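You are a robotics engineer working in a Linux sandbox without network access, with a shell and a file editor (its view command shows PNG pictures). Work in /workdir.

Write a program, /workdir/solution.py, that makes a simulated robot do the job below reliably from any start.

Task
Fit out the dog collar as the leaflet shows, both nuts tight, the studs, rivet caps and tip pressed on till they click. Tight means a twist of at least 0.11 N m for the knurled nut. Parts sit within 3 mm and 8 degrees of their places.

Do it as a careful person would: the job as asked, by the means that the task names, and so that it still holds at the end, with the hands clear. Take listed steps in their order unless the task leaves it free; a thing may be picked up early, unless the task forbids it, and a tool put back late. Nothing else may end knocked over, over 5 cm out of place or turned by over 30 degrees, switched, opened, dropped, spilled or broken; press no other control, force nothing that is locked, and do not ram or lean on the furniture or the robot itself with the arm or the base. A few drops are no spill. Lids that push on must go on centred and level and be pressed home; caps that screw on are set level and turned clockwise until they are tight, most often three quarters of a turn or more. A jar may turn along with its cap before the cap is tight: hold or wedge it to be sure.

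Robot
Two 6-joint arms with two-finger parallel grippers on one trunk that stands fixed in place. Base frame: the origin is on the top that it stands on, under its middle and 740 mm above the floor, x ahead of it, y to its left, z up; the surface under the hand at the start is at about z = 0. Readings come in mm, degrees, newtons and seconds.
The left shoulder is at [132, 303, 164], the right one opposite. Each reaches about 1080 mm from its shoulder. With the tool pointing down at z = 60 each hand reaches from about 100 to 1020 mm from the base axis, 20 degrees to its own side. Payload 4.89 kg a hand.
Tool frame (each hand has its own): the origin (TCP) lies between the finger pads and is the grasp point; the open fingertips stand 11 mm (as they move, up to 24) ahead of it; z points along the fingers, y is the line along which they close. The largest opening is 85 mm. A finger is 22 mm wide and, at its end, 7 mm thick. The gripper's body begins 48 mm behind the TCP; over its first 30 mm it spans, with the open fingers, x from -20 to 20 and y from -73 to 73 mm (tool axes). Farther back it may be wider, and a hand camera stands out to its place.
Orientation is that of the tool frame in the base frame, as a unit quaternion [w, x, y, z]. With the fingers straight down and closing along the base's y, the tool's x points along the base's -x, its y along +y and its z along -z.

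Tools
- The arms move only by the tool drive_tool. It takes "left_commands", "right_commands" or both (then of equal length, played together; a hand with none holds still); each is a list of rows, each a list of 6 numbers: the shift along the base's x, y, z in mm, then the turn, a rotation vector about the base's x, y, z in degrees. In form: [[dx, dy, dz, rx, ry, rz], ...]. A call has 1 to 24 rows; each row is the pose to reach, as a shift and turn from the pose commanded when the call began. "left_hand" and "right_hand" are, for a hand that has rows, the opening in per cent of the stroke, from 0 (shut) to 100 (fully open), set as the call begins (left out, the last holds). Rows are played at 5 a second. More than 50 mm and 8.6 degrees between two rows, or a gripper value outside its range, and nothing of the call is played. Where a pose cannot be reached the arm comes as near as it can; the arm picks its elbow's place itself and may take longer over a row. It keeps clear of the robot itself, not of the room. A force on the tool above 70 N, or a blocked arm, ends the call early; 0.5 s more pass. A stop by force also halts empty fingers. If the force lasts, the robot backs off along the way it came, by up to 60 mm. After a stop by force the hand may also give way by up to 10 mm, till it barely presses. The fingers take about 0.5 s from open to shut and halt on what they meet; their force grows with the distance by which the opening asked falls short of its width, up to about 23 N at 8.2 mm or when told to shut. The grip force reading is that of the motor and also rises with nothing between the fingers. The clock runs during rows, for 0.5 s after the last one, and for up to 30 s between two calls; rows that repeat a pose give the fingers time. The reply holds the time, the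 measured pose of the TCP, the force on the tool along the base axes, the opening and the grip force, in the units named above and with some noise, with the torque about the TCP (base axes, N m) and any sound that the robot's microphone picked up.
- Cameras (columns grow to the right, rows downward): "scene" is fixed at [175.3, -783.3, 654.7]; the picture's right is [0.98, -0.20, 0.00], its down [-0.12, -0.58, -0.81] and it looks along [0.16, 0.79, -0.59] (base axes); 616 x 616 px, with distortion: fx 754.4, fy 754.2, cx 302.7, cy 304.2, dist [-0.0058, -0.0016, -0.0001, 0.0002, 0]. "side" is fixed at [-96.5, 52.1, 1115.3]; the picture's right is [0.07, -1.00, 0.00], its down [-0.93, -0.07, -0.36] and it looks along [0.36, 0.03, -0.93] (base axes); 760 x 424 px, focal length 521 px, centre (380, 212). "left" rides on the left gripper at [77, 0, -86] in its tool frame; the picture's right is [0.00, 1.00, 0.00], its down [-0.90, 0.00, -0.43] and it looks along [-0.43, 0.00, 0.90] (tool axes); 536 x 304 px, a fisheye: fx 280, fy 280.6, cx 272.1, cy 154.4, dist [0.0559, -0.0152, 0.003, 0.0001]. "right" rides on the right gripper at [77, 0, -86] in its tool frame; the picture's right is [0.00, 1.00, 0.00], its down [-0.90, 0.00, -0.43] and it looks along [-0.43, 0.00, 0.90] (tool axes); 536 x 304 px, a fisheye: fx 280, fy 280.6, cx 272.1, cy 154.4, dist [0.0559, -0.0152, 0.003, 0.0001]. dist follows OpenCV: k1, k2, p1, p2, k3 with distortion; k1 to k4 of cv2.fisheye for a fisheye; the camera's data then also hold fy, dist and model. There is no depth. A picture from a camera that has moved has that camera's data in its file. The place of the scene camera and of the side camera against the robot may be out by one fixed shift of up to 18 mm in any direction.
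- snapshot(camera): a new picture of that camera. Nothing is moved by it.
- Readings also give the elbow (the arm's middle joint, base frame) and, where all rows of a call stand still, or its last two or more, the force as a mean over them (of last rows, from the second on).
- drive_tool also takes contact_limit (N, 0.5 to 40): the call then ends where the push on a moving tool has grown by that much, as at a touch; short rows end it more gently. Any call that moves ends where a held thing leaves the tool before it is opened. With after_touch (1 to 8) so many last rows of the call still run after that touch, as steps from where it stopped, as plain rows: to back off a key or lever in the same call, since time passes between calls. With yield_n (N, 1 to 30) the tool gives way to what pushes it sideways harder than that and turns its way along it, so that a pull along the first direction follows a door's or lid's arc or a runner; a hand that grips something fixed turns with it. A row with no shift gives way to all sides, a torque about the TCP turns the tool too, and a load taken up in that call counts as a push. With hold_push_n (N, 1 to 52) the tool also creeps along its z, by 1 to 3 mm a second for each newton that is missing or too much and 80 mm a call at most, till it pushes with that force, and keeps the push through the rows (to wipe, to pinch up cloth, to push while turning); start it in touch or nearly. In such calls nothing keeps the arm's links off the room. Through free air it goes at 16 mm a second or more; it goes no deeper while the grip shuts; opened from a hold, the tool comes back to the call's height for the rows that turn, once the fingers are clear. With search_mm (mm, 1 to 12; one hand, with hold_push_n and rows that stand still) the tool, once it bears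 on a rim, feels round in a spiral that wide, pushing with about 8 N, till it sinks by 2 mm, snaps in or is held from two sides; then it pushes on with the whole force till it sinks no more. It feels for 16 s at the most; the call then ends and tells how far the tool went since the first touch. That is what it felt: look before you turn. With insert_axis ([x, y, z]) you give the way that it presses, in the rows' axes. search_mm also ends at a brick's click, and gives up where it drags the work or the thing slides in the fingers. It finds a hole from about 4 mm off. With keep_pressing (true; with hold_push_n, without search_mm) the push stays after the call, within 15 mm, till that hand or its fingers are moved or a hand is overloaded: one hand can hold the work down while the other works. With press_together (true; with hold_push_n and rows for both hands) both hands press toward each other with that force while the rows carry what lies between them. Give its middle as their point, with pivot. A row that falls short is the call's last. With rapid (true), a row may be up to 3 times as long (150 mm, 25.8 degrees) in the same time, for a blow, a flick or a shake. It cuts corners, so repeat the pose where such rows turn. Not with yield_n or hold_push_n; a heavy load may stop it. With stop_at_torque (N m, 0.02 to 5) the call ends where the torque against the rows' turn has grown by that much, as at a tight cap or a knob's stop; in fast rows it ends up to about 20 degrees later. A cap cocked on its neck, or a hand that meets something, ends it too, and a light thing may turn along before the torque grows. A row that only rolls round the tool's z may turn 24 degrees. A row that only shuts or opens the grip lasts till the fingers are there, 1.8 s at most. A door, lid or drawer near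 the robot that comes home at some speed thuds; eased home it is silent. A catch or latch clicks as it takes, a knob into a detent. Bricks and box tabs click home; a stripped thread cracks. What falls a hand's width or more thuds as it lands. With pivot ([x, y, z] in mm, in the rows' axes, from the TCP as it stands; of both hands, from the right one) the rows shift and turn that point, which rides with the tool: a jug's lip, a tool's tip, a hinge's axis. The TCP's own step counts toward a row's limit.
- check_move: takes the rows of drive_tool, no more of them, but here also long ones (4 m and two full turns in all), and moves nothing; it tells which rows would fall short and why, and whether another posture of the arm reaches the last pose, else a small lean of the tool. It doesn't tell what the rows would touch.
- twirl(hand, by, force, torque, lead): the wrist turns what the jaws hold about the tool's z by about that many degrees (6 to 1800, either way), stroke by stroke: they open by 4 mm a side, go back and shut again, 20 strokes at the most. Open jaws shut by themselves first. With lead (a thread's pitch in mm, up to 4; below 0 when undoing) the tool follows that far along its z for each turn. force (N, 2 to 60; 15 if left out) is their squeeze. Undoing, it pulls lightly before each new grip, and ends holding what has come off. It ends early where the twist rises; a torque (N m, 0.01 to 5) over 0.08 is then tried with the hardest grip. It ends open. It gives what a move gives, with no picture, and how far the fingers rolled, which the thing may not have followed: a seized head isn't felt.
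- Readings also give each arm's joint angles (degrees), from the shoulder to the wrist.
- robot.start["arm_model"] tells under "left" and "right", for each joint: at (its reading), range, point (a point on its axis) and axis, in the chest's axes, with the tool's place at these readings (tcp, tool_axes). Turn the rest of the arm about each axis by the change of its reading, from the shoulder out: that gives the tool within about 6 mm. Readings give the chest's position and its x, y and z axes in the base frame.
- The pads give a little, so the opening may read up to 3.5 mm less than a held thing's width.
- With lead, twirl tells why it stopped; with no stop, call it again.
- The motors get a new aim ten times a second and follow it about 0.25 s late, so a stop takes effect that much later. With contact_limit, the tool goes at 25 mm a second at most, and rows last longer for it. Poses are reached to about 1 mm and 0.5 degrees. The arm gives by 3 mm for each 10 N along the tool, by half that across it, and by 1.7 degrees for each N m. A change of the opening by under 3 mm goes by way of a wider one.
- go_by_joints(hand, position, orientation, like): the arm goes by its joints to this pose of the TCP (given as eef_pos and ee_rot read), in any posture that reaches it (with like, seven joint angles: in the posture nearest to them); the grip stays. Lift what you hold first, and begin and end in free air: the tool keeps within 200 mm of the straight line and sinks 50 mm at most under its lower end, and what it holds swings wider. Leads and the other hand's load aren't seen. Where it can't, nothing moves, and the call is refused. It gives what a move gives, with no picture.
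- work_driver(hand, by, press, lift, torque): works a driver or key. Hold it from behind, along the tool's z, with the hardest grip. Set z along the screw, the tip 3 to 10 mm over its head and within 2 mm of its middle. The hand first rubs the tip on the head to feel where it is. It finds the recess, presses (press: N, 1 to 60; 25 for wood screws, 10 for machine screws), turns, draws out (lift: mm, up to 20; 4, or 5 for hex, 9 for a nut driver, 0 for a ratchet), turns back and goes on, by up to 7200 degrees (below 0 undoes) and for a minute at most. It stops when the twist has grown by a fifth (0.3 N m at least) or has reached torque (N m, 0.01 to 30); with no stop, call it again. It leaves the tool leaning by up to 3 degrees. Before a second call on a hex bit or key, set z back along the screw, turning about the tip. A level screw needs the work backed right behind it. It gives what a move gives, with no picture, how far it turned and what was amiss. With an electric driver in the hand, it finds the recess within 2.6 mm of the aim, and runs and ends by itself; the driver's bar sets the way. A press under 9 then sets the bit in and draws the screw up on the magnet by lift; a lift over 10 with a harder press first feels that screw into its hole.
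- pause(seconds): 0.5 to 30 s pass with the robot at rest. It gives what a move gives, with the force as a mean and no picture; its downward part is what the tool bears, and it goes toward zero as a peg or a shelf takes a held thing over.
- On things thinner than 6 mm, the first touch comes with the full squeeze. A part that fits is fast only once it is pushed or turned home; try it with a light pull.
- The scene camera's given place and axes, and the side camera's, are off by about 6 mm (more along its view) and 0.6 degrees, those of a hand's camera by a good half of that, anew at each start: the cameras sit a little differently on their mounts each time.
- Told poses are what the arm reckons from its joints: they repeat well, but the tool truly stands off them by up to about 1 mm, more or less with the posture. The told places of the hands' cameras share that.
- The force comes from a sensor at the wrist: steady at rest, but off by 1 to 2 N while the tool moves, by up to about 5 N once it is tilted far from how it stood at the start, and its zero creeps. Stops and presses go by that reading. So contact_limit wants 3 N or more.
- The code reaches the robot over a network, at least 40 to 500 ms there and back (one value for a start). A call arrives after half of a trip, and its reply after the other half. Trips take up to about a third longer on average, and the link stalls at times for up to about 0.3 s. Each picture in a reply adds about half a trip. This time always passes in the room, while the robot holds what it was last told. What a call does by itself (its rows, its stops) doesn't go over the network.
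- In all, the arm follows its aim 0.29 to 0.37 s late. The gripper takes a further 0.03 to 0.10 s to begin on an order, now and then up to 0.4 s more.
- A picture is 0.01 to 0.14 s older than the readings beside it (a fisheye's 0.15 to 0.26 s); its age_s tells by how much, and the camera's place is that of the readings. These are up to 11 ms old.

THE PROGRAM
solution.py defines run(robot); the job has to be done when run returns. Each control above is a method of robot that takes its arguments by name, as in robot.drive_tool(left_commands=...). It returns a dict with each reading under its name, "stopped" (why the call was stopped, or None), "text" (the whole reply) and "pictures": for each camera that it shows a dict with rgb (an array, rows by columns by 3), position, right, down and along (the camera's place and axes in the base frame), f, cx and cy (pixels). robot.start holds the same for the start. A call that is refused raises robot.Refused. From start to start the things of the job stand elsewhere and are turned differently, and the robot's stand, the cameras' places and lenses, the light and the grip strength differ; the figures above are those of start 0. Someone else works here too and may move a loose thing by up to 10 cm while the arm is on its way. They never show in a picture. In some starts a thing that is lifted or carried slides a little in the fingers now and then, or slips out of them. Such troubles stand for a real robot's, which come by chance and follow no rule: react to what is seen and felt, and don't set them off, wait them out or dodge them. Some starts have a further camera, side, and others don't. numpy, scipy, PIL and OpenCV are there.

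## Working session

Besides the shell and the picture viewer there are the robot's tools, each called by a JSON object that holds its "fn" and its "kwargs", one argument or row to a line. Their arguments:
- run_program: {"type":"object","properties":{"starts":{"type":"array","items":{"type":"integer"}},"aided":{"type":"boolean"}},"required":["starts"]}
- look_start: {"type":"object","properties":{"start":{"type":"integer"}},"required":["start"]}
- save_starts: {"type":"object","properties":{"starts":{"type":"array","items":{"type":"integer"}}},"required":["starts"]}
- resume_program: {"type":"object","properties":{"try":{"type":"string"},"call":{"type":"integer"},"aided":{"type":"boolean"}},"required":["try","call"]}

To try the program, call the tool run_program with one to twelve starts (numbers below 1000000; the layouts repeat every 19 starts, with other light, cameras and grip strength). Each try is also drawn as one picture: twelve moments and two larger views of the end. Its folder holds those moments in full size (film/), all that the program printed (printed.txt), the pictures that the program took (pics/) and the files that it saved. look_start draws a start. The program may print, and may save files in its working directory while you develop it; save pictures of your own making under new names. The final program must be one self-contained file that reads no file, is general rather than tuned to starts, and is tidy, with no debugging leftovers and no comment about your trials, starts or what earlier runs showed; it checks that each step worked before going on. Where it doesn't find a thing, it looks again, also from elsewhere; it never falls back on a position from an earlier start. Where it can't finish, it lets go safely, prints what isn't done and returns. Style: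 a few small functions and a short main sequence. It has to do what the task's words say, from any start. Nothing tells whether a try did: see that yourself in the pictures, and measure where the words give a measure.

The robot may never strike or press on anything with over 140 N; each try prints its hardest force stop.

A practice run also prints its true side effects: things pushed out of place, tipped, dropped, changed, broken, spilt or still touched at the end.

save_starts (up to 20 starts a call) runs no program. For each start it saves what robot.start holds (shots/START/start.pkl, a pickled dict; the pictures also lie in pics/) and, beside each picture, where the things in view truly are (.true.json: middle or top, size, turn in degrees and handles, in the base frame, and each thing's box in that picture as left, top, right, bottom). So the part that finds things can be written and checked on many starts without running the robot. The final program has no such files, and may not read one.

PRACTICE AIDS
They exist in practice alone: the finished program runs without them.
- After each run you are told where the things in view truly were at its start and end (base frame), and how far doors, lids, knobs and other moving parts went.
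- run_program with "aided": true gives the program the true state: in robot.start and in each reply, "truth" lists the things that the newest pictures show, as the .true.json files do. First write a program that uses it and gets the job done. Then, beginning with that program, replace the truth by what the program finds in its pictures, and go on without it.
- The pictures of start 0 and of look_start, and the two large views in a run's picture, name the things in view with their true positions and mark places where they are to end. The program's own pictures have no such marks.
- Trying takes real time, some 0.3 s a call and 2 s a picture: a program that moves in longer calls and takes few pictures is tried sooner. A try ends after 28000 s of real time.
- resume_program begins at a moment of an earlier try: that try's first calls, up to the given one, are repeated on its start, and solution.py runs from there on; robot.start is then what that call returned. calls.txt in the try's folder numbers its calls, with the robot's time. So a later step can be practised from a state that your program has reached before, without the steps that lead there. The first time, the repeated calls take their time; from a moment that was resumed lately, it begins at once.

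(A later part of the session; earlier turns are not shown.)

```bash
cd /workdir && cat job.py
```

```text
STEPS = [(BUCKLE, -239, 17), (RING, -129, 17), (TAB, -183, 21.5), (NUT, -205, 32), (NUT, -161, 32),
         (PLATE, 30, 17), (CAP, -2, 20), (CAP, 62, 20), (TEAL, -95, 17), (CONE, -63, 17), (RED, -31, 17),
         (RED, 91, 17), (CONE, 123, 17), (TEAL, 155, 17), (TIP, 250, 17)]
LOOKOUTS = np.array([(390, 330, 250, 0, 5), (390, 100, 250, 0, 5), (390, -150, 250, 0, 5), (390, -400, 250, 0, 5),
                     (330, -520, 250, 0, 45), (330, -310, 250, 0, 45), (320, -110, 250, 0, 42),
                     (320, 100, 250, 0, 42), (320, 300, 250, 0, 42)], float)
# Heights that a part may lie at, and how far from the strap's middle line:
# the table, the floor of the parts rest, its blocks or the jig, the strap.
FLOORS = {0: (34, np.inf), 5: (34, np.inf), 13: (14, np.inf), 19: (0, 26)}
COLUMNS = ((0, 0), (60, 420), (60, -420))
PLAN = np.dstack(np.meshgrid(np.arange(0.0, 640, 2), np.arange(-640.0, 640, 2), 3.0))
CARRY = 72.0
YAWS = (-115, 145)
THREAD = 0.8
TIGHT = 0.12
ATTEMPTS = 14
SURE = 10.0


def apart(pose, other):
    return np.hypot(pose[0] - other[0], pose[1] - other[1])


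def lift(z):
    return np.array([0, 0, z, 0, 0])


def spin(degrees):
    return np.array([0, 0, 0, degrees, 0])


@dataclass(eq=False)
class Lead:
    """A place where a part was seen."""
    score: float
    kind: Kind
    pose: np.ndarray


@dataclass
class Hold:
    """How a part sits in the hand."""
    kind: Kind
    width: float
    offset: np.ndarray  # its origin in the tool frame
    turn: float         # its yaw less the tool's
    level: float        # the tool's pitch at which it is level, or as near to that as the hand can lean
    tumbled: bool

    def tool_pose(self, origin, yaw, lean=0.0):
        pitch = self.level + lean * np.cos(np.radians(self.turn))
        return np.r_[origin[:3] - attitude(yaw, pitch) @ self.offset, yaw, pitch]


class Bench:
    """The hand at work, the strap with what is fitted to it, and what was seen on the table."""

    def __init__(self, hand):
        self.hand, self.attempt, self.tries = hand, 0, 0
        self.strap, self.model = np.array([390.0, 0, 0, -90, 0]), list(STRAP)
        self.surveyed, self.bare, self.rests = [], None, []
        self.leads, self.tried, self.missed = [], [], []

    def route(self, pose):
        """A way over the table in front of the jig that keeps away from the leaflet and the robot's columns."""
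        start, end = (backed(p, max(CARRY - p[2], 0) / np.cos(np.radians(p[4]))) for p in (self.hand.aim, pose))
        beside = max(min(start[1], end[1]) - self.hand.base[1], 0)
        near = max(240, self.hand.base[0] + np.sqrt(max(265 ** 2 - beside ** 2, 0)))
        far = max(near, self.strap[0] - 60 * (abs(start[1] - end[1]) > 100))
        lane = [np.r_[np.clip(p[0], near, far), p[1:]] for p in (start, end)]
        return [start, *(lane if apart(start, end) > 60 else []), end, pose]

    def go(self, pose, width=None):
        """Move to the pose; low down behind the strap, where the leaflet stands, the hand feels its way."""
        *way, over, pose = self.route(pose)
        if over[0] > self.strap[0] + 50 and over[2] < 200:
            stopped = self.hand.glide(way, width) or self.hand.glide([over, pose], contact_limit=10)
        else:
            stopped = self.hand.glide([*way, over, pose], width)
        if stopped or np.linalg.norm((self.hand.pose - pose)[:3]) > 8:
            raise Mishap(stopped or "the arm fell short")

    def look_from(self, pose, width=None):
        self.go(pose, width)
        return self.hand.look()

    def unfitted(self, view):
        """The view without the smaller parts that are fitted, so that none is taken for a loose one."""
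        for solid in self.model[len(STRAP):]:
            if np.ptp(solid, axis=0).max() < 50:
                view.hide(place(solid, self.strap))
        return view

    @property
    def variation(self):
        """0, 1 or -1: further tries look and approach from other sides."""
        return (self.tries + 1) % 3 - 1

    def along(self, pose):
        """The place in the strap's own frame."""
        return (pose[..., :3] - self.strap[:3]) @ frame(self.strap[3])

    def floors(self, pose):
        """The heights that a part may lie at in this place."""
        u, v, _ = self.along(pose)
        return [z for z, (inner, outer) in FLOORS.items() if inner <= np.hypot(max(abs(u) - 250, 0), v) < outer]

    def on_strap(self, pose):
        return min(self.floors(pose)) > 15

    def lowest(self, pose, grasp):
        """How low the fingertips may go for a part at this place without taking the strap or its pad as well."""
        return (22 if -228 < self.along(grasp)[0] < -138 else 17.5) if self.on_strap(pose) else -5

    def misses(self, pose):
        """The tool poses at which the fingers have failed to get the part at this place."""
        return [grasp for part, grasp in self.missed if apart(part, pose) < 20]

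    def settled(self, kind, pose):
        """Whether the part seems to lie level, on the table or on its rest."""
        floor = pose[2] - kind.stand
        return not self.misses(pose) and (floor == 0 or floor == kind.floor and self.along(pose)[1] < -65)

    def spot(self, u, z, strap=None):
        strap = self.strap if strap is None else strap
        return np.r_[place(np.array([u, 0, z]), strap), strap[3], 0]

    def strap_in(self, view, kind, part):
        """The strap's pose in a close view that also shows this part."""
        view.hide(place(np.vstack(kind.solids), part))
        strap, share = align([view], self.model, self.strap, [1.5, 1.5, 1, 0.2, 0.1])
        note("STRAP", share, (strap - self.strap))  # dev
        return strap if share > 0.4 else self.strap


def find_strap(view):
    """The strap's rough pose in a picture from high up, and how well the picture bears it out."""
    fits = [align([view], STRAP, pose * (1, 1, 0, 1, 1), [20, 20, 10, 3, 0], (6, 4, 3, 2))
            for _, pose in sightings([view], [view.focus], 350, JIG, 12)]
    pose, share = max(fits, key=lambda fit: fit[1])
    return np.r_[pose[:2], 0, nearest(pose[3], 0), 0], share


def calibrate(bench, far):
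    """Fit the strap's place and the camera's mount to far views and to near views from three sides."""
    near = [bench.look_from(np.r_[bench.spot(-150, CARRY)[:3], yaw, 0]) for yaw in (0, -90, 90)]
    mount, spread, fits = bench.hand.camera.mount, [8, 8, 0, 1, 0], []
    rough, _ = align(far + near[:1], STRAP, bench.strap, spread, (6, 4, 3), [0, 0, 6, 0.4, 0.4, 0.4])
    first = mount.copy()
    for shift in product((0, -7, 7), repeat=2):
        mount[:] = first + np.r_[shift, 0, 0, 0, 0]
        guess = rough + np.r_[near[0].told_axes[:2, :2] @ shift, 0, 0, 0]
        fits.append((*align(near, STRAP, guess, spread, (12, 9, 7, 5, 3, 2), [4, 4, 3, 0.2, 0.2, 0.2]), mount.copy()))
    strap, share, mount[:] = max(fits, key=lambda fit: fit[1])
    bench.strap, _ = align(far + near, STRAP, strap, spread, (3, 2, 1.5, 1.5), [4, 4, 6, 0.4, 0.4, 0.4])
    note("CALIB", bench.strap, share, mount)  # dev
    return share > 0.57


def identify(views, middles, reach, kinds, floor=None):
    """Leads for parts of these kinds; of several at one place only the best is kept."""
    leads = []
    for kind in kinds:
        found = sightings(views, middles, reach, kind, kind.stand + (kind.floor if floor is None else floor))
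        for score, pose in found:
            again = [other for other, where in found if apart(pose, where) < 5][1:] or [0.5 * score]
            leads.append(Lead(0.7 * score + 0.3 * again[0] if len(views) > 1 else score, kind, pose))
    kept = []
    for lead in sorted(leads, key=lambda lead: -lead.score):
        if all(apart(lead.pose, other.pose) > max(lead.kind.radius, other.kind.radius, 12) * 0.8 for other in kept):
            kept.append(lead)
    return kept


def lookalikes(kind):
    return [other for other in PARTS if abs(other.radius - kind.radius) < 5]


def guises(kind):
    """What a part may be taken for: a stone that has tumbled shows mostly steel."""
    return [kind, CONE] if kind in STONES else [kind]


def allowed(bench, pose, was_bare):
    """Whether a part of this job may be sought at this place: not on the robot, the other job or the leaflet."""
    (u, v, _), x, y = bench.along(pose), PLAN[..., 0], PLAN[..., 1]
    way = (x > bench.strap[0] + 50) & (x < pose[0] + 10) & (abs(y - pose[1]) < 40)
    behind_cards = v > 230 or np.sum(bench.bare[way] < 0) > 500
    on_robot = min(apart(pose, column) for column in COLUMNS) < 70
    return not (behind_cards or on_robot) and (was_bare or -440 < u < 600)


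def remember(bench, lead):
    """Keep a lead, unless there is a better one of its kind at that place."""
    same = [old for old in bench.leads if old.kind is lead.kind and np.linalg.norm((old.pose - lead.pose)[:3]) < 4.9]
    bench.leads = [old for old in bench.leads if old not in same] + [max(same + [lead], key=lambda lead: lead.score)]


def note_parts(bench, views, kinds):
    """Remember the parts that the views show where this job's parts are laid out."""
    for lead in identify(views, [view.focus for view in views], 270, kinds):
        u, v, _ = bench.along(lead.pose)
        misplaced = abs(u) < 315 and abs(v) < 40 or v > 40 and lead.kind.floor
        if lead.score > lead.kind.least and not misplaced and allowed(bench, lead.pose, False):
            remember(bench, lead)


def bare_table(view):
    """For each place of the plan, a value over 0 if the view shows bare table there."""
    return view.sample(view.free * (view.materials["table"] - 0.4), view.project(PLAN))


def survey(bench):
    """Find the strap, calibrate the camera on it and look over the table for the parts."""
    for y in (20, -200, 220):
        bench.hand.camera.mount[:] = 0
        high = bench.look_from(np.array([390, y, HIGH, 0, 10]), 85)
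        bench.strap, share = find_strap(high)
        if share > 0.66:
            views = [bench.look_from(pose) for pose in LOOKOUTS]
            if calibrate(bench, [high] + views[:4]):
                bench.surveyed, bench.bare = list(zip(LOOKOUTS, views)), sum(map(bare_table, views))
                note_parts(bench, views, PARTS)
                bench.rests = [lead for lead in bench.leads if lead.kind.floor]
                for lead in [l for l in bench.leads if l.score > l.kind.least]: note("LEAD", lead.kind.name, lead.score, lead.pose, true(lead.pose))  # dev
                return
    raise Mishap("the strap was not found")


def note_changes(bench, kind, view, earlier):
    """Remember where a part of this kind may have come to lie since the survey."""
    view.keep_changes(earlier)
    for floor in FLOORS:
        for score, pose in sightings([view], [view.focus], 300, kind, floor + kind.stand, 3):
            bare = bench.bare[apart(PLAN.T, pose).T < 8] > 0
            was_bare = bare.all() and pose[0] > 0
            possible = was_bare or floor in bench.floors(pose) and bench.along(pose)[1] < 55
            if score > 0.12 and possible and (not was_bare if floor else bare.any()) and allowed(bench, pose, was_bare):
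                remember(bench, Lead(score, kind, pose))
    note("AGAIN", [f"{l.score:.2f} {l.pose[:3].round()}" for l in sorted(bench.leads, key=lambda l: -l.score) if l.kind is kind][:4])  # dev


def leads_for(bench, kind):
    """Yield places to try for a part. One that is lost is sought near its last place, among the changes, then anew."""
    def remembered(least, last=None):
        def worth(lead):
            tries = sum(apart(lead.pose, guess) < 15 for guess in bench.tried)
            return lead.score / (1 + tries) * (1 if last is None or apart(lead.pose, last) < 120 else 0.4)

        while leads := [lead for lead in bench.leads if lead.kind is kind and worth(lead) > least]:
            best = max(leads, key=worth)
            bench.leads = [lead for lead in bench.leads if lead is not best]
            bench.tried.append(best.pose)
            yield best.pose

    def look_round(shift, last):
        for lookout, earlier in sorted(bench.surveyed, key=lambda pair: apart(last, pair[1].focus)):
            with suppress(Mishap):
                bench.go(lookout + (0, shift, 0, 0, 0), 85)
            view = bench.unfitted(bench.hand.look())
            if shift:
                note_parts(bench, [view], lookalikes(kind))
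            elif apart(view.eye, earlier.eye) < 6:
                fresh = bare_table(view)
                note_changes(bench, kind, view, earlier)
                bench.bare = np.where(fresh > 0.3, np.maximum(fresh, bench.bare), bench.bare)
            yield from remembered(kind.least + 0.08, None if shift else last)
        yield from islice(remembered(0, last), 8)

    if not bench.attempt:
        yield from islice(remembered(kind.least), 1)
    yield from remembered(1)
    last_place = bench.hand.aim
    yield from look_round(0, last_place)
    yield from look_round(70 * bench.variation or -35, last_place)


def locate(view, kind, guess):
    """The pose of a part that lies the right way up much as guessed, and how well the view bears it out."""
    yaws = list(guess[3] + np.arange(-12, 13, 2)) if kind.period else None
    score, pose = sightings([view], [guess], 12, kind, guess[2], 1, yaws)[0]
    if kind.colour == "wire":
        return pose, score
    fits = [align([view], kind.solids, pose + np.r_[shift * view.tool_axes[:2, 0], 0, 0, 0],
                  [2, 2, 0, 4 * bool(kind.period), 0]) for shift in (0, -3, 3)]
    return max(fits, key=lambda fit: fit[1])


def recognise(bench, view, kind, guess):
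    """The rough pose of the thing near the guess, unless it looks more like another part."""
    floor = guess[2] - kind.stand
    rivals = guises(kind) if floor > 10 and not kind.period else lookalikes(kind)
    for lead in identify([view], [guess], 20 if kind.period else 12, rivals, floor):
        if lead.kind in guises(kind) and lead.score > lead.kind.least / 2:
            pose, share = locate(view, lead.kind, lead.pose)
            note("LOCATE", kind.name, share, pose, true(pose))  # dev
            return pose
    raise Mishap(f"no {kind.name} is there")


def size_up(bench, view, kind, guess):
    """The pose of a flat part that may lie anyhow near the guess, from this view and one more from beside it."""
    hand = bench.hand
    inward = hand.axes[:, 1] * np.sign(((330, -100, 0) - hand.aim[:3]) @ hand.axes[:, 1])
    hand.glide([hand.aim + np.r_[70 * inward, 0, 0]], contact_limit=10)
    score, pose = leaning([view, bench.unfitted(hand.look())], kind, guess)
    note("LEANING", kind.name, score, pose, true(pose))  # dev
    if score < (0.58 if kind.colour == "wire" else 0.35):
        raise Mishap(f"no {kind.name} is there")
    pose[3] = nearest(pose[3], 0)
    level = [np.r_[pose[:2], floor + kind.stand, pose[3], kind.lean] for floor in (0, kind.floor)]
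    return next((other for other in level if mismatch(kind, pose, other) < 4.5), pose)


def examine(view, kind, rough):
< truncated lines 316-427 >
...ight[3], 0, 180)) < 20 for old in bench.misses(pose))
        unusual = grip.width if kind.colour == "wire" and not settled else (60 if kind.period else 40) * (grip.width != kind.width)
        return 300 * room(upright, grip.width) + (150 if kind.period else 50) * failed + askew + grip.tilt + abs(grip.aside) + unusual

    options = grips(kind, pose, (0,) if behind else (0, 15, 25, 35, 45))
    for grip in sorted((grip for grip in options if not (grip.pinches and bench.on_strap(pose))), key=cost):
        grasp = grip.pose(kind, pose)
        eye = backed(grasp, 95)[:3] + attitude(*grasp[3:]) @ hand.camera.place
        way = bench.route(backed(grasp, 95)) + [backed(grasp, -12), grasp + lift(15), backed(grasp + lift(15), 45)]
        if apart(backed(grasp, 260), hand.base) > 225 and apart(eye, COLUMNS[0]) > 90 and hand.reaches(way):
            note("PLAN", grasp, f"w{grip.width} a{grip.aside} t{grip.tilt} cost", cost(grip))  # dev
            return grip
    raise Mishap(f"the {kind.name} is out of reach")


def approach(bench, kind, guess):
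    """Bring the open fingers over the part near the guess, looking twice; returns its pose and a grip for it."""
    hand = bench.hand
    hand.grip(kind.width + MARGIN)
    view = bench.unfitted(bench.look_from(backed(plan_grip(bench, kind, guess).pose(kind, guess), 95)))
    rough = (size_up if kind.period and bench.tries else recognise)(bench, view, kind, guess)
    grip = plan_grip(bench, kind, rough, view)
    bench.go(backed(grip.pose(kind, rough), 95), grip.width + MARGIN)
    if hand.glide([backed(grip.pose(kind, rough), 28)], mm=5, contact_limit=8):
        raise Mishap("something is in the way")
    if kind.period and (grip.pinches or not bench.settled(kind, rough)):
        return rough, grip
    pose = examine(hand.look(), kind, rough)
    if tumbled(pose):
        grip = plan_grip(bench, kind, pose, view)
        bench.go(backed(grip.pose(kind, pose), 40), grip.width + MARGIN)
    return pose, grip


def find(bench, kind):
    """Try one place after another till the fingers stand over a part of this kind."""
    for bench.tries, guess in enumerate(islice(leads_for(bench, kind), 16), bench.attempt):
        try:  # dev
            return approach(bench, kind, guess)  # dev
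        except Mishap as mishap:  # dev
            note("PICK FAILED", mishap, guess)  # dev
            continue  # dev
        with suppress(Mishap):
            return approach(bench, kind, guess)
    raise Mishap(f"no {kind.name} was found")


def hold_of(hand, kind, pose, grip):
    """How the part sits in this grip; leaning the hand can right a tumbled one whose top faces the camera."""
    grasp = grip.pose(kind, pose)
    offset = (pose[:3] + (0, 0, 7 * tumbled(pose)) - hand.pose[:3]) @ hand.axes
    offset[1] = (pose[:3] - grasp[:3]) @ attitude(*grasp[3:])[:, 1]
    turn = nearest(pose[3] - grasp[3], 0) if kind.period or tumbled(pose) else 0
    if tumbled(pose) and grip.width == kind.width:
        return Hold(kind, grip.width, offset, 180, 52, True)
    return Hold(kind, grip.width, offset, turn, grip.tilt, tumbled(pose))


def pick(bench, kind, pose, grip):
    """Take up the part under the hand; tells whether it can be seated in that grip."""
    hand, grasp, settled = bench.hand, grip.pose(kind, pose), bench.settled(kind, pose)
    way = [backed(grasp, 24), backed(grasp, 4), grasp]
    if kind.period and (not settled or pose[2] == 0 or kind is TIP and grip.width != kind.width):
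        way[-1] = raised(grasp + lift(-5), finger_length(grip.width) + bench.lowest(pose, grasp))
    touched = hand.glide(way, mm=4, contact_limit=5)
    hindered = hand.pose[2] > max(grasp[2], way[-1][2]) + 2
    if touched or not hindered:
        hand.grip(max(grip.width - 14, 0) if kind.period else 0)
        hand.hold = hold_of(hand, kind, pose, grip)
        exact = -3.5 < hand.width - grip.width < 1.5 and not hindered and not tumbled(pose)
        held = max(grip.width - 10, 0.4) < hand.width < grip.width + 8 if kind.period else hand.width > 7
        if held and not hand.glide([hand.aim + lift(15)], mm=5, contact_limit=8):
            bench.leads, bench.missed = [lead for lead in bench.leads if apart(lead.pose, pose) > kind.radius + 5], []
            return exact and settled and grip.suits(kind)
        hand.let_go()
    if touched and kind in (TAB, PLATE) and not bench.on_strap(pose):
        pose = drag_clear(bench, kind, pose)
    worth_another_try = len(bench.misses(pose)) < (4 if kind.period else bool(touched))
    bench.missed.append((pose, grasp))
    bench.leads.append(Lead(SURE if worth_another_try else 0.25, kind, np.r_[pose[:4], kind.lean]))
    raise Mishap(f"the {kind.name} was missed")


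def open_table(bench):
    """For each place of the plan, how far the bare table reaches round it."""
    return 2 * cv2.distanceTransform(np.uint8(bench.bare > 0), cv2.DIST_L2, 5)


def drag_clear(bench, kind, pose):
    """Draw a long part that the fingers cannot get round to where the table is more open; returns its new pose."""
    hand, lengths, ways = bench.hand, np.arange(0, 200, 4)[:, None], circle(1)
    paths = pose[:2] + lengths[..., None] * (ways @ frame(pose[3])[:2, :2].T)
    room = cv2.remap(open_table(bench), np.float32(paths - PLAN[0, 0, :2]) / 2, None, cv2.INTER_LINEAR)
    sideways, side = abs(ways[:, 1]), np.sign(pose[0] - bench.strap[0])
    passable = ((room > room[0] - 3) | (sideways < 0.1)) & (paths[..., 0] > min(pose[0] - 1, 130))
    passable &= (side * (paths[..., 0] - bench.strap[0]) > 10) & (paths[..., 0] < max(pose[0] + 10, bench.strap[0] + 60))
    worth = np.minimum(room, 40) * np.cumprod(passable, axis=0) - 0.05 * lengths * (1 + 2 * sideways)
    goal = paths[8:].reshape(-1, 2)[worth[8:].argmax()]
    top = np.r_[pose[:2], finger_length(0), hand.aim[3], 0]
    bench.go(top + lift(36))
    hand.grip(0)
    lower(hand, top, 0, 3)
    hand.glide([np.r_[goal, hand.aim[2:]]], mm=4, hold_push_n=4, contact_limit=12)
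    hand.glide([hand.aim + lift(25)], mm=10)
    note("DRAGGED", pose, goal, hand.aim)  # dev
    return np.r_[hand.aim[:2], kind.stand, pose[3:]]


def free_places(bench, hold):
    """Yield poses for the held part on the bare table in front of the strap, roomy ones near the hand first."""
    kind, x, y = hold.kind, PLAN[..., 0], PLAN[..., 1]
    room = open_table(bench) * (x > 160) * (x < bench.strap[0]) * (np.hypot(x, y) > 185)
    room *= (abs(y) < 330) & (np.hypot(x - 60, abs(y) - 420) > 280)
    needed = max(kind.radius + 10, kind.width / 2 + 24, 50 * hold.tumbled)
    worth = np.minimum(room, needed) - 0.02 * apart(PLAN.T, bench.hand.aim).T
    for _ in range(20):
        pose = np.r_[PLAN.reshape(-1, 3)[worth.argmax(), :2], kind.stand, hold.turn, kind.lean]
        note("ROOM", room.ravel()[worth.argmax()], pose)  # dev
        yield pose
        worth[apart(PLAN.T, pose).T < 35] = -np.inf


def put_down(bench):
    """Set the held part where it is easily taken up, a tumbled one with its top toward the robot."""
    hand, hold, kind = bench.hand, bench.hand.hold, bench.hand.hold.kind
    yaw = np.clip(nearest(180 - hold.turn, 15), *YAWS) * hold.tumbled
    for part in free_places(bench, hold):
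        pose = hold.tool_pose(part + lift(7 * hold.tumbled), yaw, kind.lean)
        with suppress(Mishap):
            if hand.reaches(bench.route(pose)) and plan_grip(bench, kind, part).suits(kind):
                break
    bench.go(pose + lift(22))
    depth = 2 if hold.tumbled else 12
    if lower(hand, pose, depth, 3) > 4:
        lower(hand, pose, depth, 3)
    hand.let_go()
    bench.leads.append(Lead(SURE, kind, part))





def held_pose(view, hold, yaw, slack):
    """Where the picture shows the held part, unless it has slid too far in the fingers."""
    kind, loose = hold.kind, bool(hold.kind.period)
    due = np.r_[view.tcp + view.tool_axes @ hold.offset, yaw + hold.turn, 0]
    fits = [align([view], kind.solids, due + np.r_[shift * view.tool_axes[:, 0], 0, 0], [1.5, 1.5, 0, loose, 3 * loose])
            for shift in (0, 2.5, -2.5, 5)]
    pose, share = max(fits, key=lambda fit: fit[1] - 0.05 * apart(fit[0], due))
    note("HELD", kind.name, "fit", share, (pose - due)[:3] @ view.tool_axes, pose[4], [f[1] for f in fits], due, true(due))  # dev
    if share < 0.3 or apart(pose, due) > 1.8 + slack or abs(pose[4]) > 4 + slack:
        raise Mishap(f"the {kind.name} has slid in the fingers")
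    return (pose + due) / 2


def aim_at_seat(bench, u, z):
    """Carry the part over its seat; returns the tool pose that seats it, from one picture of both."""
    hold, kind = bench.hand.hold, bench.hand.hold.kind
    yaw = YAWS[1] - 10 if kind is NUT else 90
    if kind.period:
        yaw = nearest(bench.strap[3] - hold.turn, np.clip(bench.hand.aim[3], -10, 10), kind.period)
    view = bench.look_from(hold.tool_pose(bench.spot(u, 42), yaw))
    part = held_pose(view, hold, yaw, 0.3 * bench.attempt)
    return np.r_[view.tcp + (bench.spot(u, z, bench.strap_in(view, kind, part)) - part)[:3], yaw, hold.level]


def lower(hand, pose, depth, force):
    """Go down to this depth under the pose or till the part bears; returns how high over the pose that is."""
    hand.glide([pose + lift(-depth)], mm=1.3, contact_limit=force)
    note("LOWERED", force, hand.pose - pose, hand.clicked)  # dev
    return hand.pose[2] - pose[2]


def regrip(hand, pose):
    hand.grip(NUT.width + 8)
    hand.glide([np.r_[hand.aim[:3], pose[3:]], pose], degrees=23)
    hand.grip(0)


def wring(hand, pose):
    """Twist the nut slowly, and on while the fingers slip; tells whether the twist got high enough."""
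    regrip(hand, pose)
    reached = hand.glide([hand.aim - spin(120)], degrees=6, stop_at_torque=TIGHT)
    note("WRING", bool(reached), hand.pose[3] - pose[3], true(hand.pose))  # dev
    hand.glide([hand.aim - spin(50)], degrees=6)
    return reached


def tighten(hand):
    """Turn the nut down stroke by stroke; tells whether it got tight."""
    top = hand.aim
    for stroke in range(16):
        pose = top + lift(-THREAD * min(stroke * 250 / 360, 6))
        if stroke:
            regrip(hand, pose)
        stopped = hand.glide([hand.aim - spin(250)], degrees=23, stop_at_torque=0.13)
        note("STROKE", stroke, bool(stopped), true(hand.pose))  # dev
        if (stopped or stroke >= 8) and wring(hand, pose) and wring(hand, pose):
            return True
    print("A nut does not show the twist that is asked for.")
    return False


def press_on_top(hand, kind, seat, force):
    """Press the part home with the shut fingers."""
    pose = np.r_[seat[:3], hand.aim[3], 0] + lift(np.vstack(kind.solids)[:, 2].max() + finger_length(0))
    hand.glide([pose + lift(12)], mm=10)
    hand.grip(0)
    lower(hand, pose, force / 2, force)
    hand.glide([pose + lift(12)], mm=6)


def slip_on(hand, kind, pose):
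    """Lower the part and, where it catches, feel round for its seat; tells whether it went on."""
    if lower(hand, pose, 1.5, 4) < 3 or (caught := lower(hand, pose, 1.5, 4)) < 3:
        return True
    if kind.colour != "wire":
        hand.glide([hand.aim], hold_push_n=14 if kind is TIP else 8, search_mm=2.5)
        note("SEARCHED", hand.pose - pose, hand.clicked)  # dev
    left = hand.pose[2] - pose[2]
    return hand.clicked or left < 3.5 or kind is TIP and left < caught - 1.3


def seat(bench, u, z):
    """Set the held part on its seat and let go; tells whether it has clicked home or is screwed tight."""
    hand, kind = bench.hand, bench.hand.hold.kind
    pose = aim_at_seat(bench, u, z)
    hand.clicked = False
    hand.glide([np.r_[pose[:2], hand.aim[2], pose[3:]], pose + lift(min(12, 40 - z))], mm=4)
    if not slip_on(hand, kind, pose):
        raise Mishap(f"the {kind.name} does not go on")
    if kind.snaps and not hand.clicked:
        lower(hand, pose, 5, 11)
    tight = kind is NUT and tighten(hand)
    hand.let_go()
    for force in (22, 35):
        if kind.snaps and not hand.clicked:
            press_on_top(hand, kind, bench.spot(u, z), force)
    return hand.clicked if kind.snaps else tight


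def inspect(bench, kind, u, z, fast):
    """Tell from a picture whether a part that is not fast lies in its place; if so, add it to the strap's model."""
    view = bench.look_from(backed(bench.hand.aim, 28))
    due = bench.spot(u, z - 6 * THREAD * (kind is NUT))
    if kind.colour == "wire":
        pose, share = locate(view, kind, due)
    else:
        pose, share = align([view], kind.solids, due, [1.5, 1.5, 0, 2 * bool(kind.period), 0], (4, 3, 2, 1.5))
    due = bench.spot(u, due[2], bench.strap_in(view, kind, pose))
    note("SEATED", kind.name, fast, share, (pose - due)[[0, 1, 3]], due, true(due))  # dev
    placed = share > 0.4 and apart(pose, due) < (1.5 if kind is NUT else 2.5) and abs(pose[3] - due[3]) < 7
    if not fast and not placed:
        bench.leads.append(Lead(SURE, kind, np.r_[pose[:2], z, pose[3:]]))
        return False
    if kind.snaps and not fast:
        print(f"The {kind.name} is in its place, but no click was heard.")
    bench.model += [place(solid, np.r_[bench.along(pose), pose[3] - bench.strap[3], 0]) for solid in kind.solids]
    return True


def try_fitting(bench, kind, u, z):
    """Find a part, seat it unless it has fallen into its place, and check it; tells whether it is fitted."""
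    if bench.hand.hold:
        put_down(bench)
    pose, grip = find(bench, kind)
    if kind.period and not kind.snaps and mismatch(kind, pose, bench.spot(u, z)) < 6 and inspect(bench, kind, u, z, False):
        return True
    return pick(bench, kind, pose, grip) and inspect(bench, kind, u, z, seat(bench, u, z))


def fit(bench, kind, u, z):
    """Fit a part, with further attempts where that goes wrong."""
    bench.tried, bench.missed = [], []
    for bench.attempt in range(ATTEMPTS):
        note("=====", kind.name, u)  # dev
        try:  # dev
            if try_fitting(bench, kind, u, z): return  # dev
            continue  # dev
        except Mishap as mishap:  # dev
            note("MISHAP", mishap)  # dev
            if "slipped" in str(mishap): dropped(bench, kind)  # dev
            continue  # dev
        with suppress(Mishap):
            if try_fitting(bench, kind, u, z):
                return
    raise Mishap(f"the {kind.name} could not be fitted")


def withdraw(bench):
    """Set down what is still held and take the hand clear."""
    with suppress(Mishap):
        if bench.hand.hold:
            put_down(bench)
    with suppress(Mishap):
        bench.go(np.array([330, 0, 250, 0, 0.0]))


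def run(robot):
    bench, todo = Bench(Hand(robot, "right")), list(STEPS)
    try:
        Hand(robot, "left").park()
        bench.hand.glide([raised(bench.hand.aim, HIGH)])
        survey(bench)
        while todo:
            fit(bench, *todo[0])
            del todo[0]
    except (Mishap, robot.Refused) as trouble:
        print(f"Stopped: {trouble}. Not fitted:", ", ".join(kind.name for kind, *_ in todo))
    withdraw(bench)
```

```bash
cd /workdir && sed -n 310,432p job.py
```

```text
    pose[3] = nearest(pose[3], 0)
    level = [np.r_[pose[:2], floor + kind.stand, pose[3], kind.lean] for floor in (0, kind.floor)]
    return next((other for other in level if mismatch(kind, pose, other) < 4.5), pose)


def examine(view, kind, rough):
    """The part's exact pose from close up; the pitch of a round part that has tumbled is its tilt."""
    if kind.period:
        pose, share = locate(view, kind, rough)
        found = share > (0.28 if kind.colour == "wire" else 0.36) and apart(rough, pose) < 6
    else:
        _, middle = max((sightings([view], [rough], 12, guise, rough[2], 1)[0] for guise in guises(kind)), key=lambda seen: seen[0])
        score, share, pose = max(postures(view, kind, middle, (0, 90, 118, 140, 180)), key=lambda fit: fit[0])
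        least, off = (0.44, 6) if tumbled(pose) else (0.36, 2.5)
        is_cone = tumbled(pose) and kind in STONES and max(fit[0] for fit in postures(view, CONE, middle, (0,))) > score
        found = share > least and apart(rough, pose) < off and not is_cone
    note("LOCATE", kind.name, share, pose, true(pose))  # dev
    if not found:
        raise Mishap(f"no {kind.name} is there")
    return pose


def tumbled(pose):
    return pose[4] >= 90


@dataclass
class Grip:
    """A way to take a part."""
    yaw: float                # for a flat part, counted from its own
    width: float
    aside: float = 0.0        # how far the fingers stand off their spot, along the tool's x
    tilt: float = 0.0
    shift: tuple = (0, 0, 0)  # of that spot from the usual one

    def pose(self, kind, part):
        """The tool pose for it; tilted fingers take the part near their lower corner."""
        part = part if kind.period else np.r_[part[:3], 0, 0]
        yaw, pitch = part[3] + self.yaw, self.tilt + kind.lean * np.cos(np.radians(self.yaw))
        axes = attitude(yaw, pitch)
        corner = np.sign(self.tilt) * max(0, 10 - 1.3 / np.tan(np.radians(abs(self.tilt) + 1e-3)))
        sides = place(mirrored((self.aside, self.width / 2)) @ frame(self.yaw)[:, :2].T + kind.grip + self.shift, part)
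        tips = np.r_[sides[:, :2].mean(0), sides[:, 2].min()] + corner * axes[:, 0]
        floor = 0 if kind.period else part[2]
        tips[2] = max(tips[2], floor + (0.9 if self.tilt else 0.3) + 11 * abs(axes[2, 0]))
        return np.r_[tips - finger_length(self.width) * axes[:, 2], yaw, pitch]

    @property
    def pinches(self):
        """Whether it takes a single bar of wire."""
        return self.width < 10

    def suits(self, kind):
        """Whether the part can be seated as it is held."""
        return kind.snaps and not kind.period or not (self.tilt or self.aside or self.width != kind.width)


# For flat parts that do not lie free: by one bar of the wire, near one end, or from any side.
SPARE_GRIPS = {BUCKLE: [*(Grip(yaw, width, aside) for yaw, width in ((0, 44), (90, 38.6)) for aside in (15, -15)),
                        *(Grip(0, 4.3, shift=(0, y, 0)) for y in (0, 19.7, -19.7))],
               RING: [*(Grip(0, 44, aside) for aside in (10, -10)), *(Grip(90, 34.6, aside, shift=(6, 0, 0)) for aside in (0, 8, -8)),
                      Grip(90, 4.3, shift=(-9.2, 0, 0)), Grip(90, 8.1, shift=(19.2, 0, 0))],
               TAB: [Grip(0, TAB.width, aside) for aside in (20, -20, 40, -40)],
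               PLATE: [Grip(0, PLATE.width, aside) for aside in (17, -17, 34, -34)],
               TIP: [Grip(yaw, 42, aside, shift=(4, 0, 0)) for yaw in range(0, 180, 30) for aside in (0, 9, -9)]}


def relief(bench, view, kind, pose, cells):
    """How high things stand in the cells of a plan round the part: the jig, the parts rest and whatever shows."""
    taken = np.where(view.free, 1 - view.materials["table"], 0.3).astype(np.float32)
    own = view.project(place(np.vstack(kind.solids) * (1.25, 1.25, 1.1), pose))
    cv2.fillConvexPoly(taken, np.int32(own[hull(own)]), 0)
    off_jig = (abs(bench.along(cells)[..., :2]) > (285, 48)).any(2)
    heights = np.float32(cells[..., 2] * off_jig * (view.sample(taken, view.project(cells)) > 0.5))
    solids = [place(solid, bench.strap) for solid in bench.model]
    solids += [place(rest.kind.solids[0] * ((1, 0.4, 0) if rest.kind is kind else 1), rest.pose) for rest in bench.rests]
    for solid in sorted(solids, key=lambda solid: solid[:, 2].max()):
        cv2.fillConvexPoly(heights, np.int32(np.round((solid - cells[0, 0])[hull(solid[:, :2]), :2])), solid[:, 2].max())
    return heights


def crowding(bench, view, kind, pose):
    """A function that tells what share of the room that the fingers need at a tool pose is taken."""
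    cells = np.dstack([*np.meshgrid(*(pose[:2, None] + np.arange(-80, 80))), np.full((160, 160), 5)])
    heights = relief(bench, view, kind, pose, cells)

    def share(grasp, width):
        x, y = np.meshgrid(np.linspace(-13, 13, 15), np.linspace(2, MARGIN / 2 + 11, 10) + width / 2)
        tips = np.dstack([np.r_[x, x], np.r_[y, -y], np.full((20, 15), finger_length(width))])
        points = tips @ attitude(*grasp[3:]).T + grasp[:3]
        under = view.sample(heights, (points - cells[0, 0])[..., :2])
        taken = 0.1 * (under > 2) + 0.9 * ramp(under - points[..., 2].min(), 0, 4)
        return np.average(taken, weights=np.minimum(14 - abs(tips[..., 0]), 5))
    return share


def grips(kind, pose, tilts):
    """The grips for a part within the wrist's range; round ones may also be taken off their middle."""
    if kind.period:
        return [replace(grip, yaw=grip.yaw + turn, tilt=tilt) for grip in [Grip(0, kind.width), *SPARE_GRIPS[kind]]
                for turn in range(-720, 361, 180) if YAWS[0] <= pose[3] + grip.yaw + turn <= YAWS[1] for tilt in tilts]
    ways = [(0, tilt) for tilt in tilts] + [(aside, 0) for aside in (4, -4, 7, -7)]
    options = [Grip(yaw, kind.width + 8 * tumbled(pose), *way) for yaw in range(-105, YAWS[1], 15) for way in ways]
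    if tumbled(pose) and len(tilts) > 1:
        turns = range(-540, 541, 30 if pose[4] == 180 else 360)
        options += [Grip(pose[3] + turn, kind.width, 0, tilt) for turn in turns for tilt in (-25, 0, 15)]
    return [grip for grip in options if YAWS[0] <= grip.yaw <= YAWS[1]]


def plan_grip(bench, kind, pose, view=None):
    """The simplest grip that the arm reaches, that the camera can watch and that leaves room for the fingers."""
    hand, behind, settled = bench.hand, pose[0] > bench.strap[0], bench.settled(kind, pose)
    room = crowding(bench, view, kind, pose) if view and not (settled and pose[2] > kind.stand) else lambda *_: 0

    def cost(grip):
        upright = replace(grip, tilt=0).pose(kind, pose)
        askew = 0.1 * abs(upright[3] - 30 * bench.variation) if behind else 0.02 * abs(upright[3] - 75 * bench.variation)
        failed = sum(apart(old, upright) < 6 and abs(nearest(old[3] - upright[3], 0, 180)) < 20 for old in bench.misses(pose))
        unusual = grip.width if kind.colour == "wire" and not settled else (60 if kind.period else 40) * (grip.width != kind.width)
        return 300 * room(upright, grip.width) + (150 if kind.period else 50) * failed + askew + grip.tilt + abs(grip.aside) + unusual

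    options = grips(kind, pose, (0,) if behind else (0, 15, 25, 35, 45))
    for grip in sorted((grip for grip in options if not (grip.pinches and bench.on_strap(pose))), key=cost):
```

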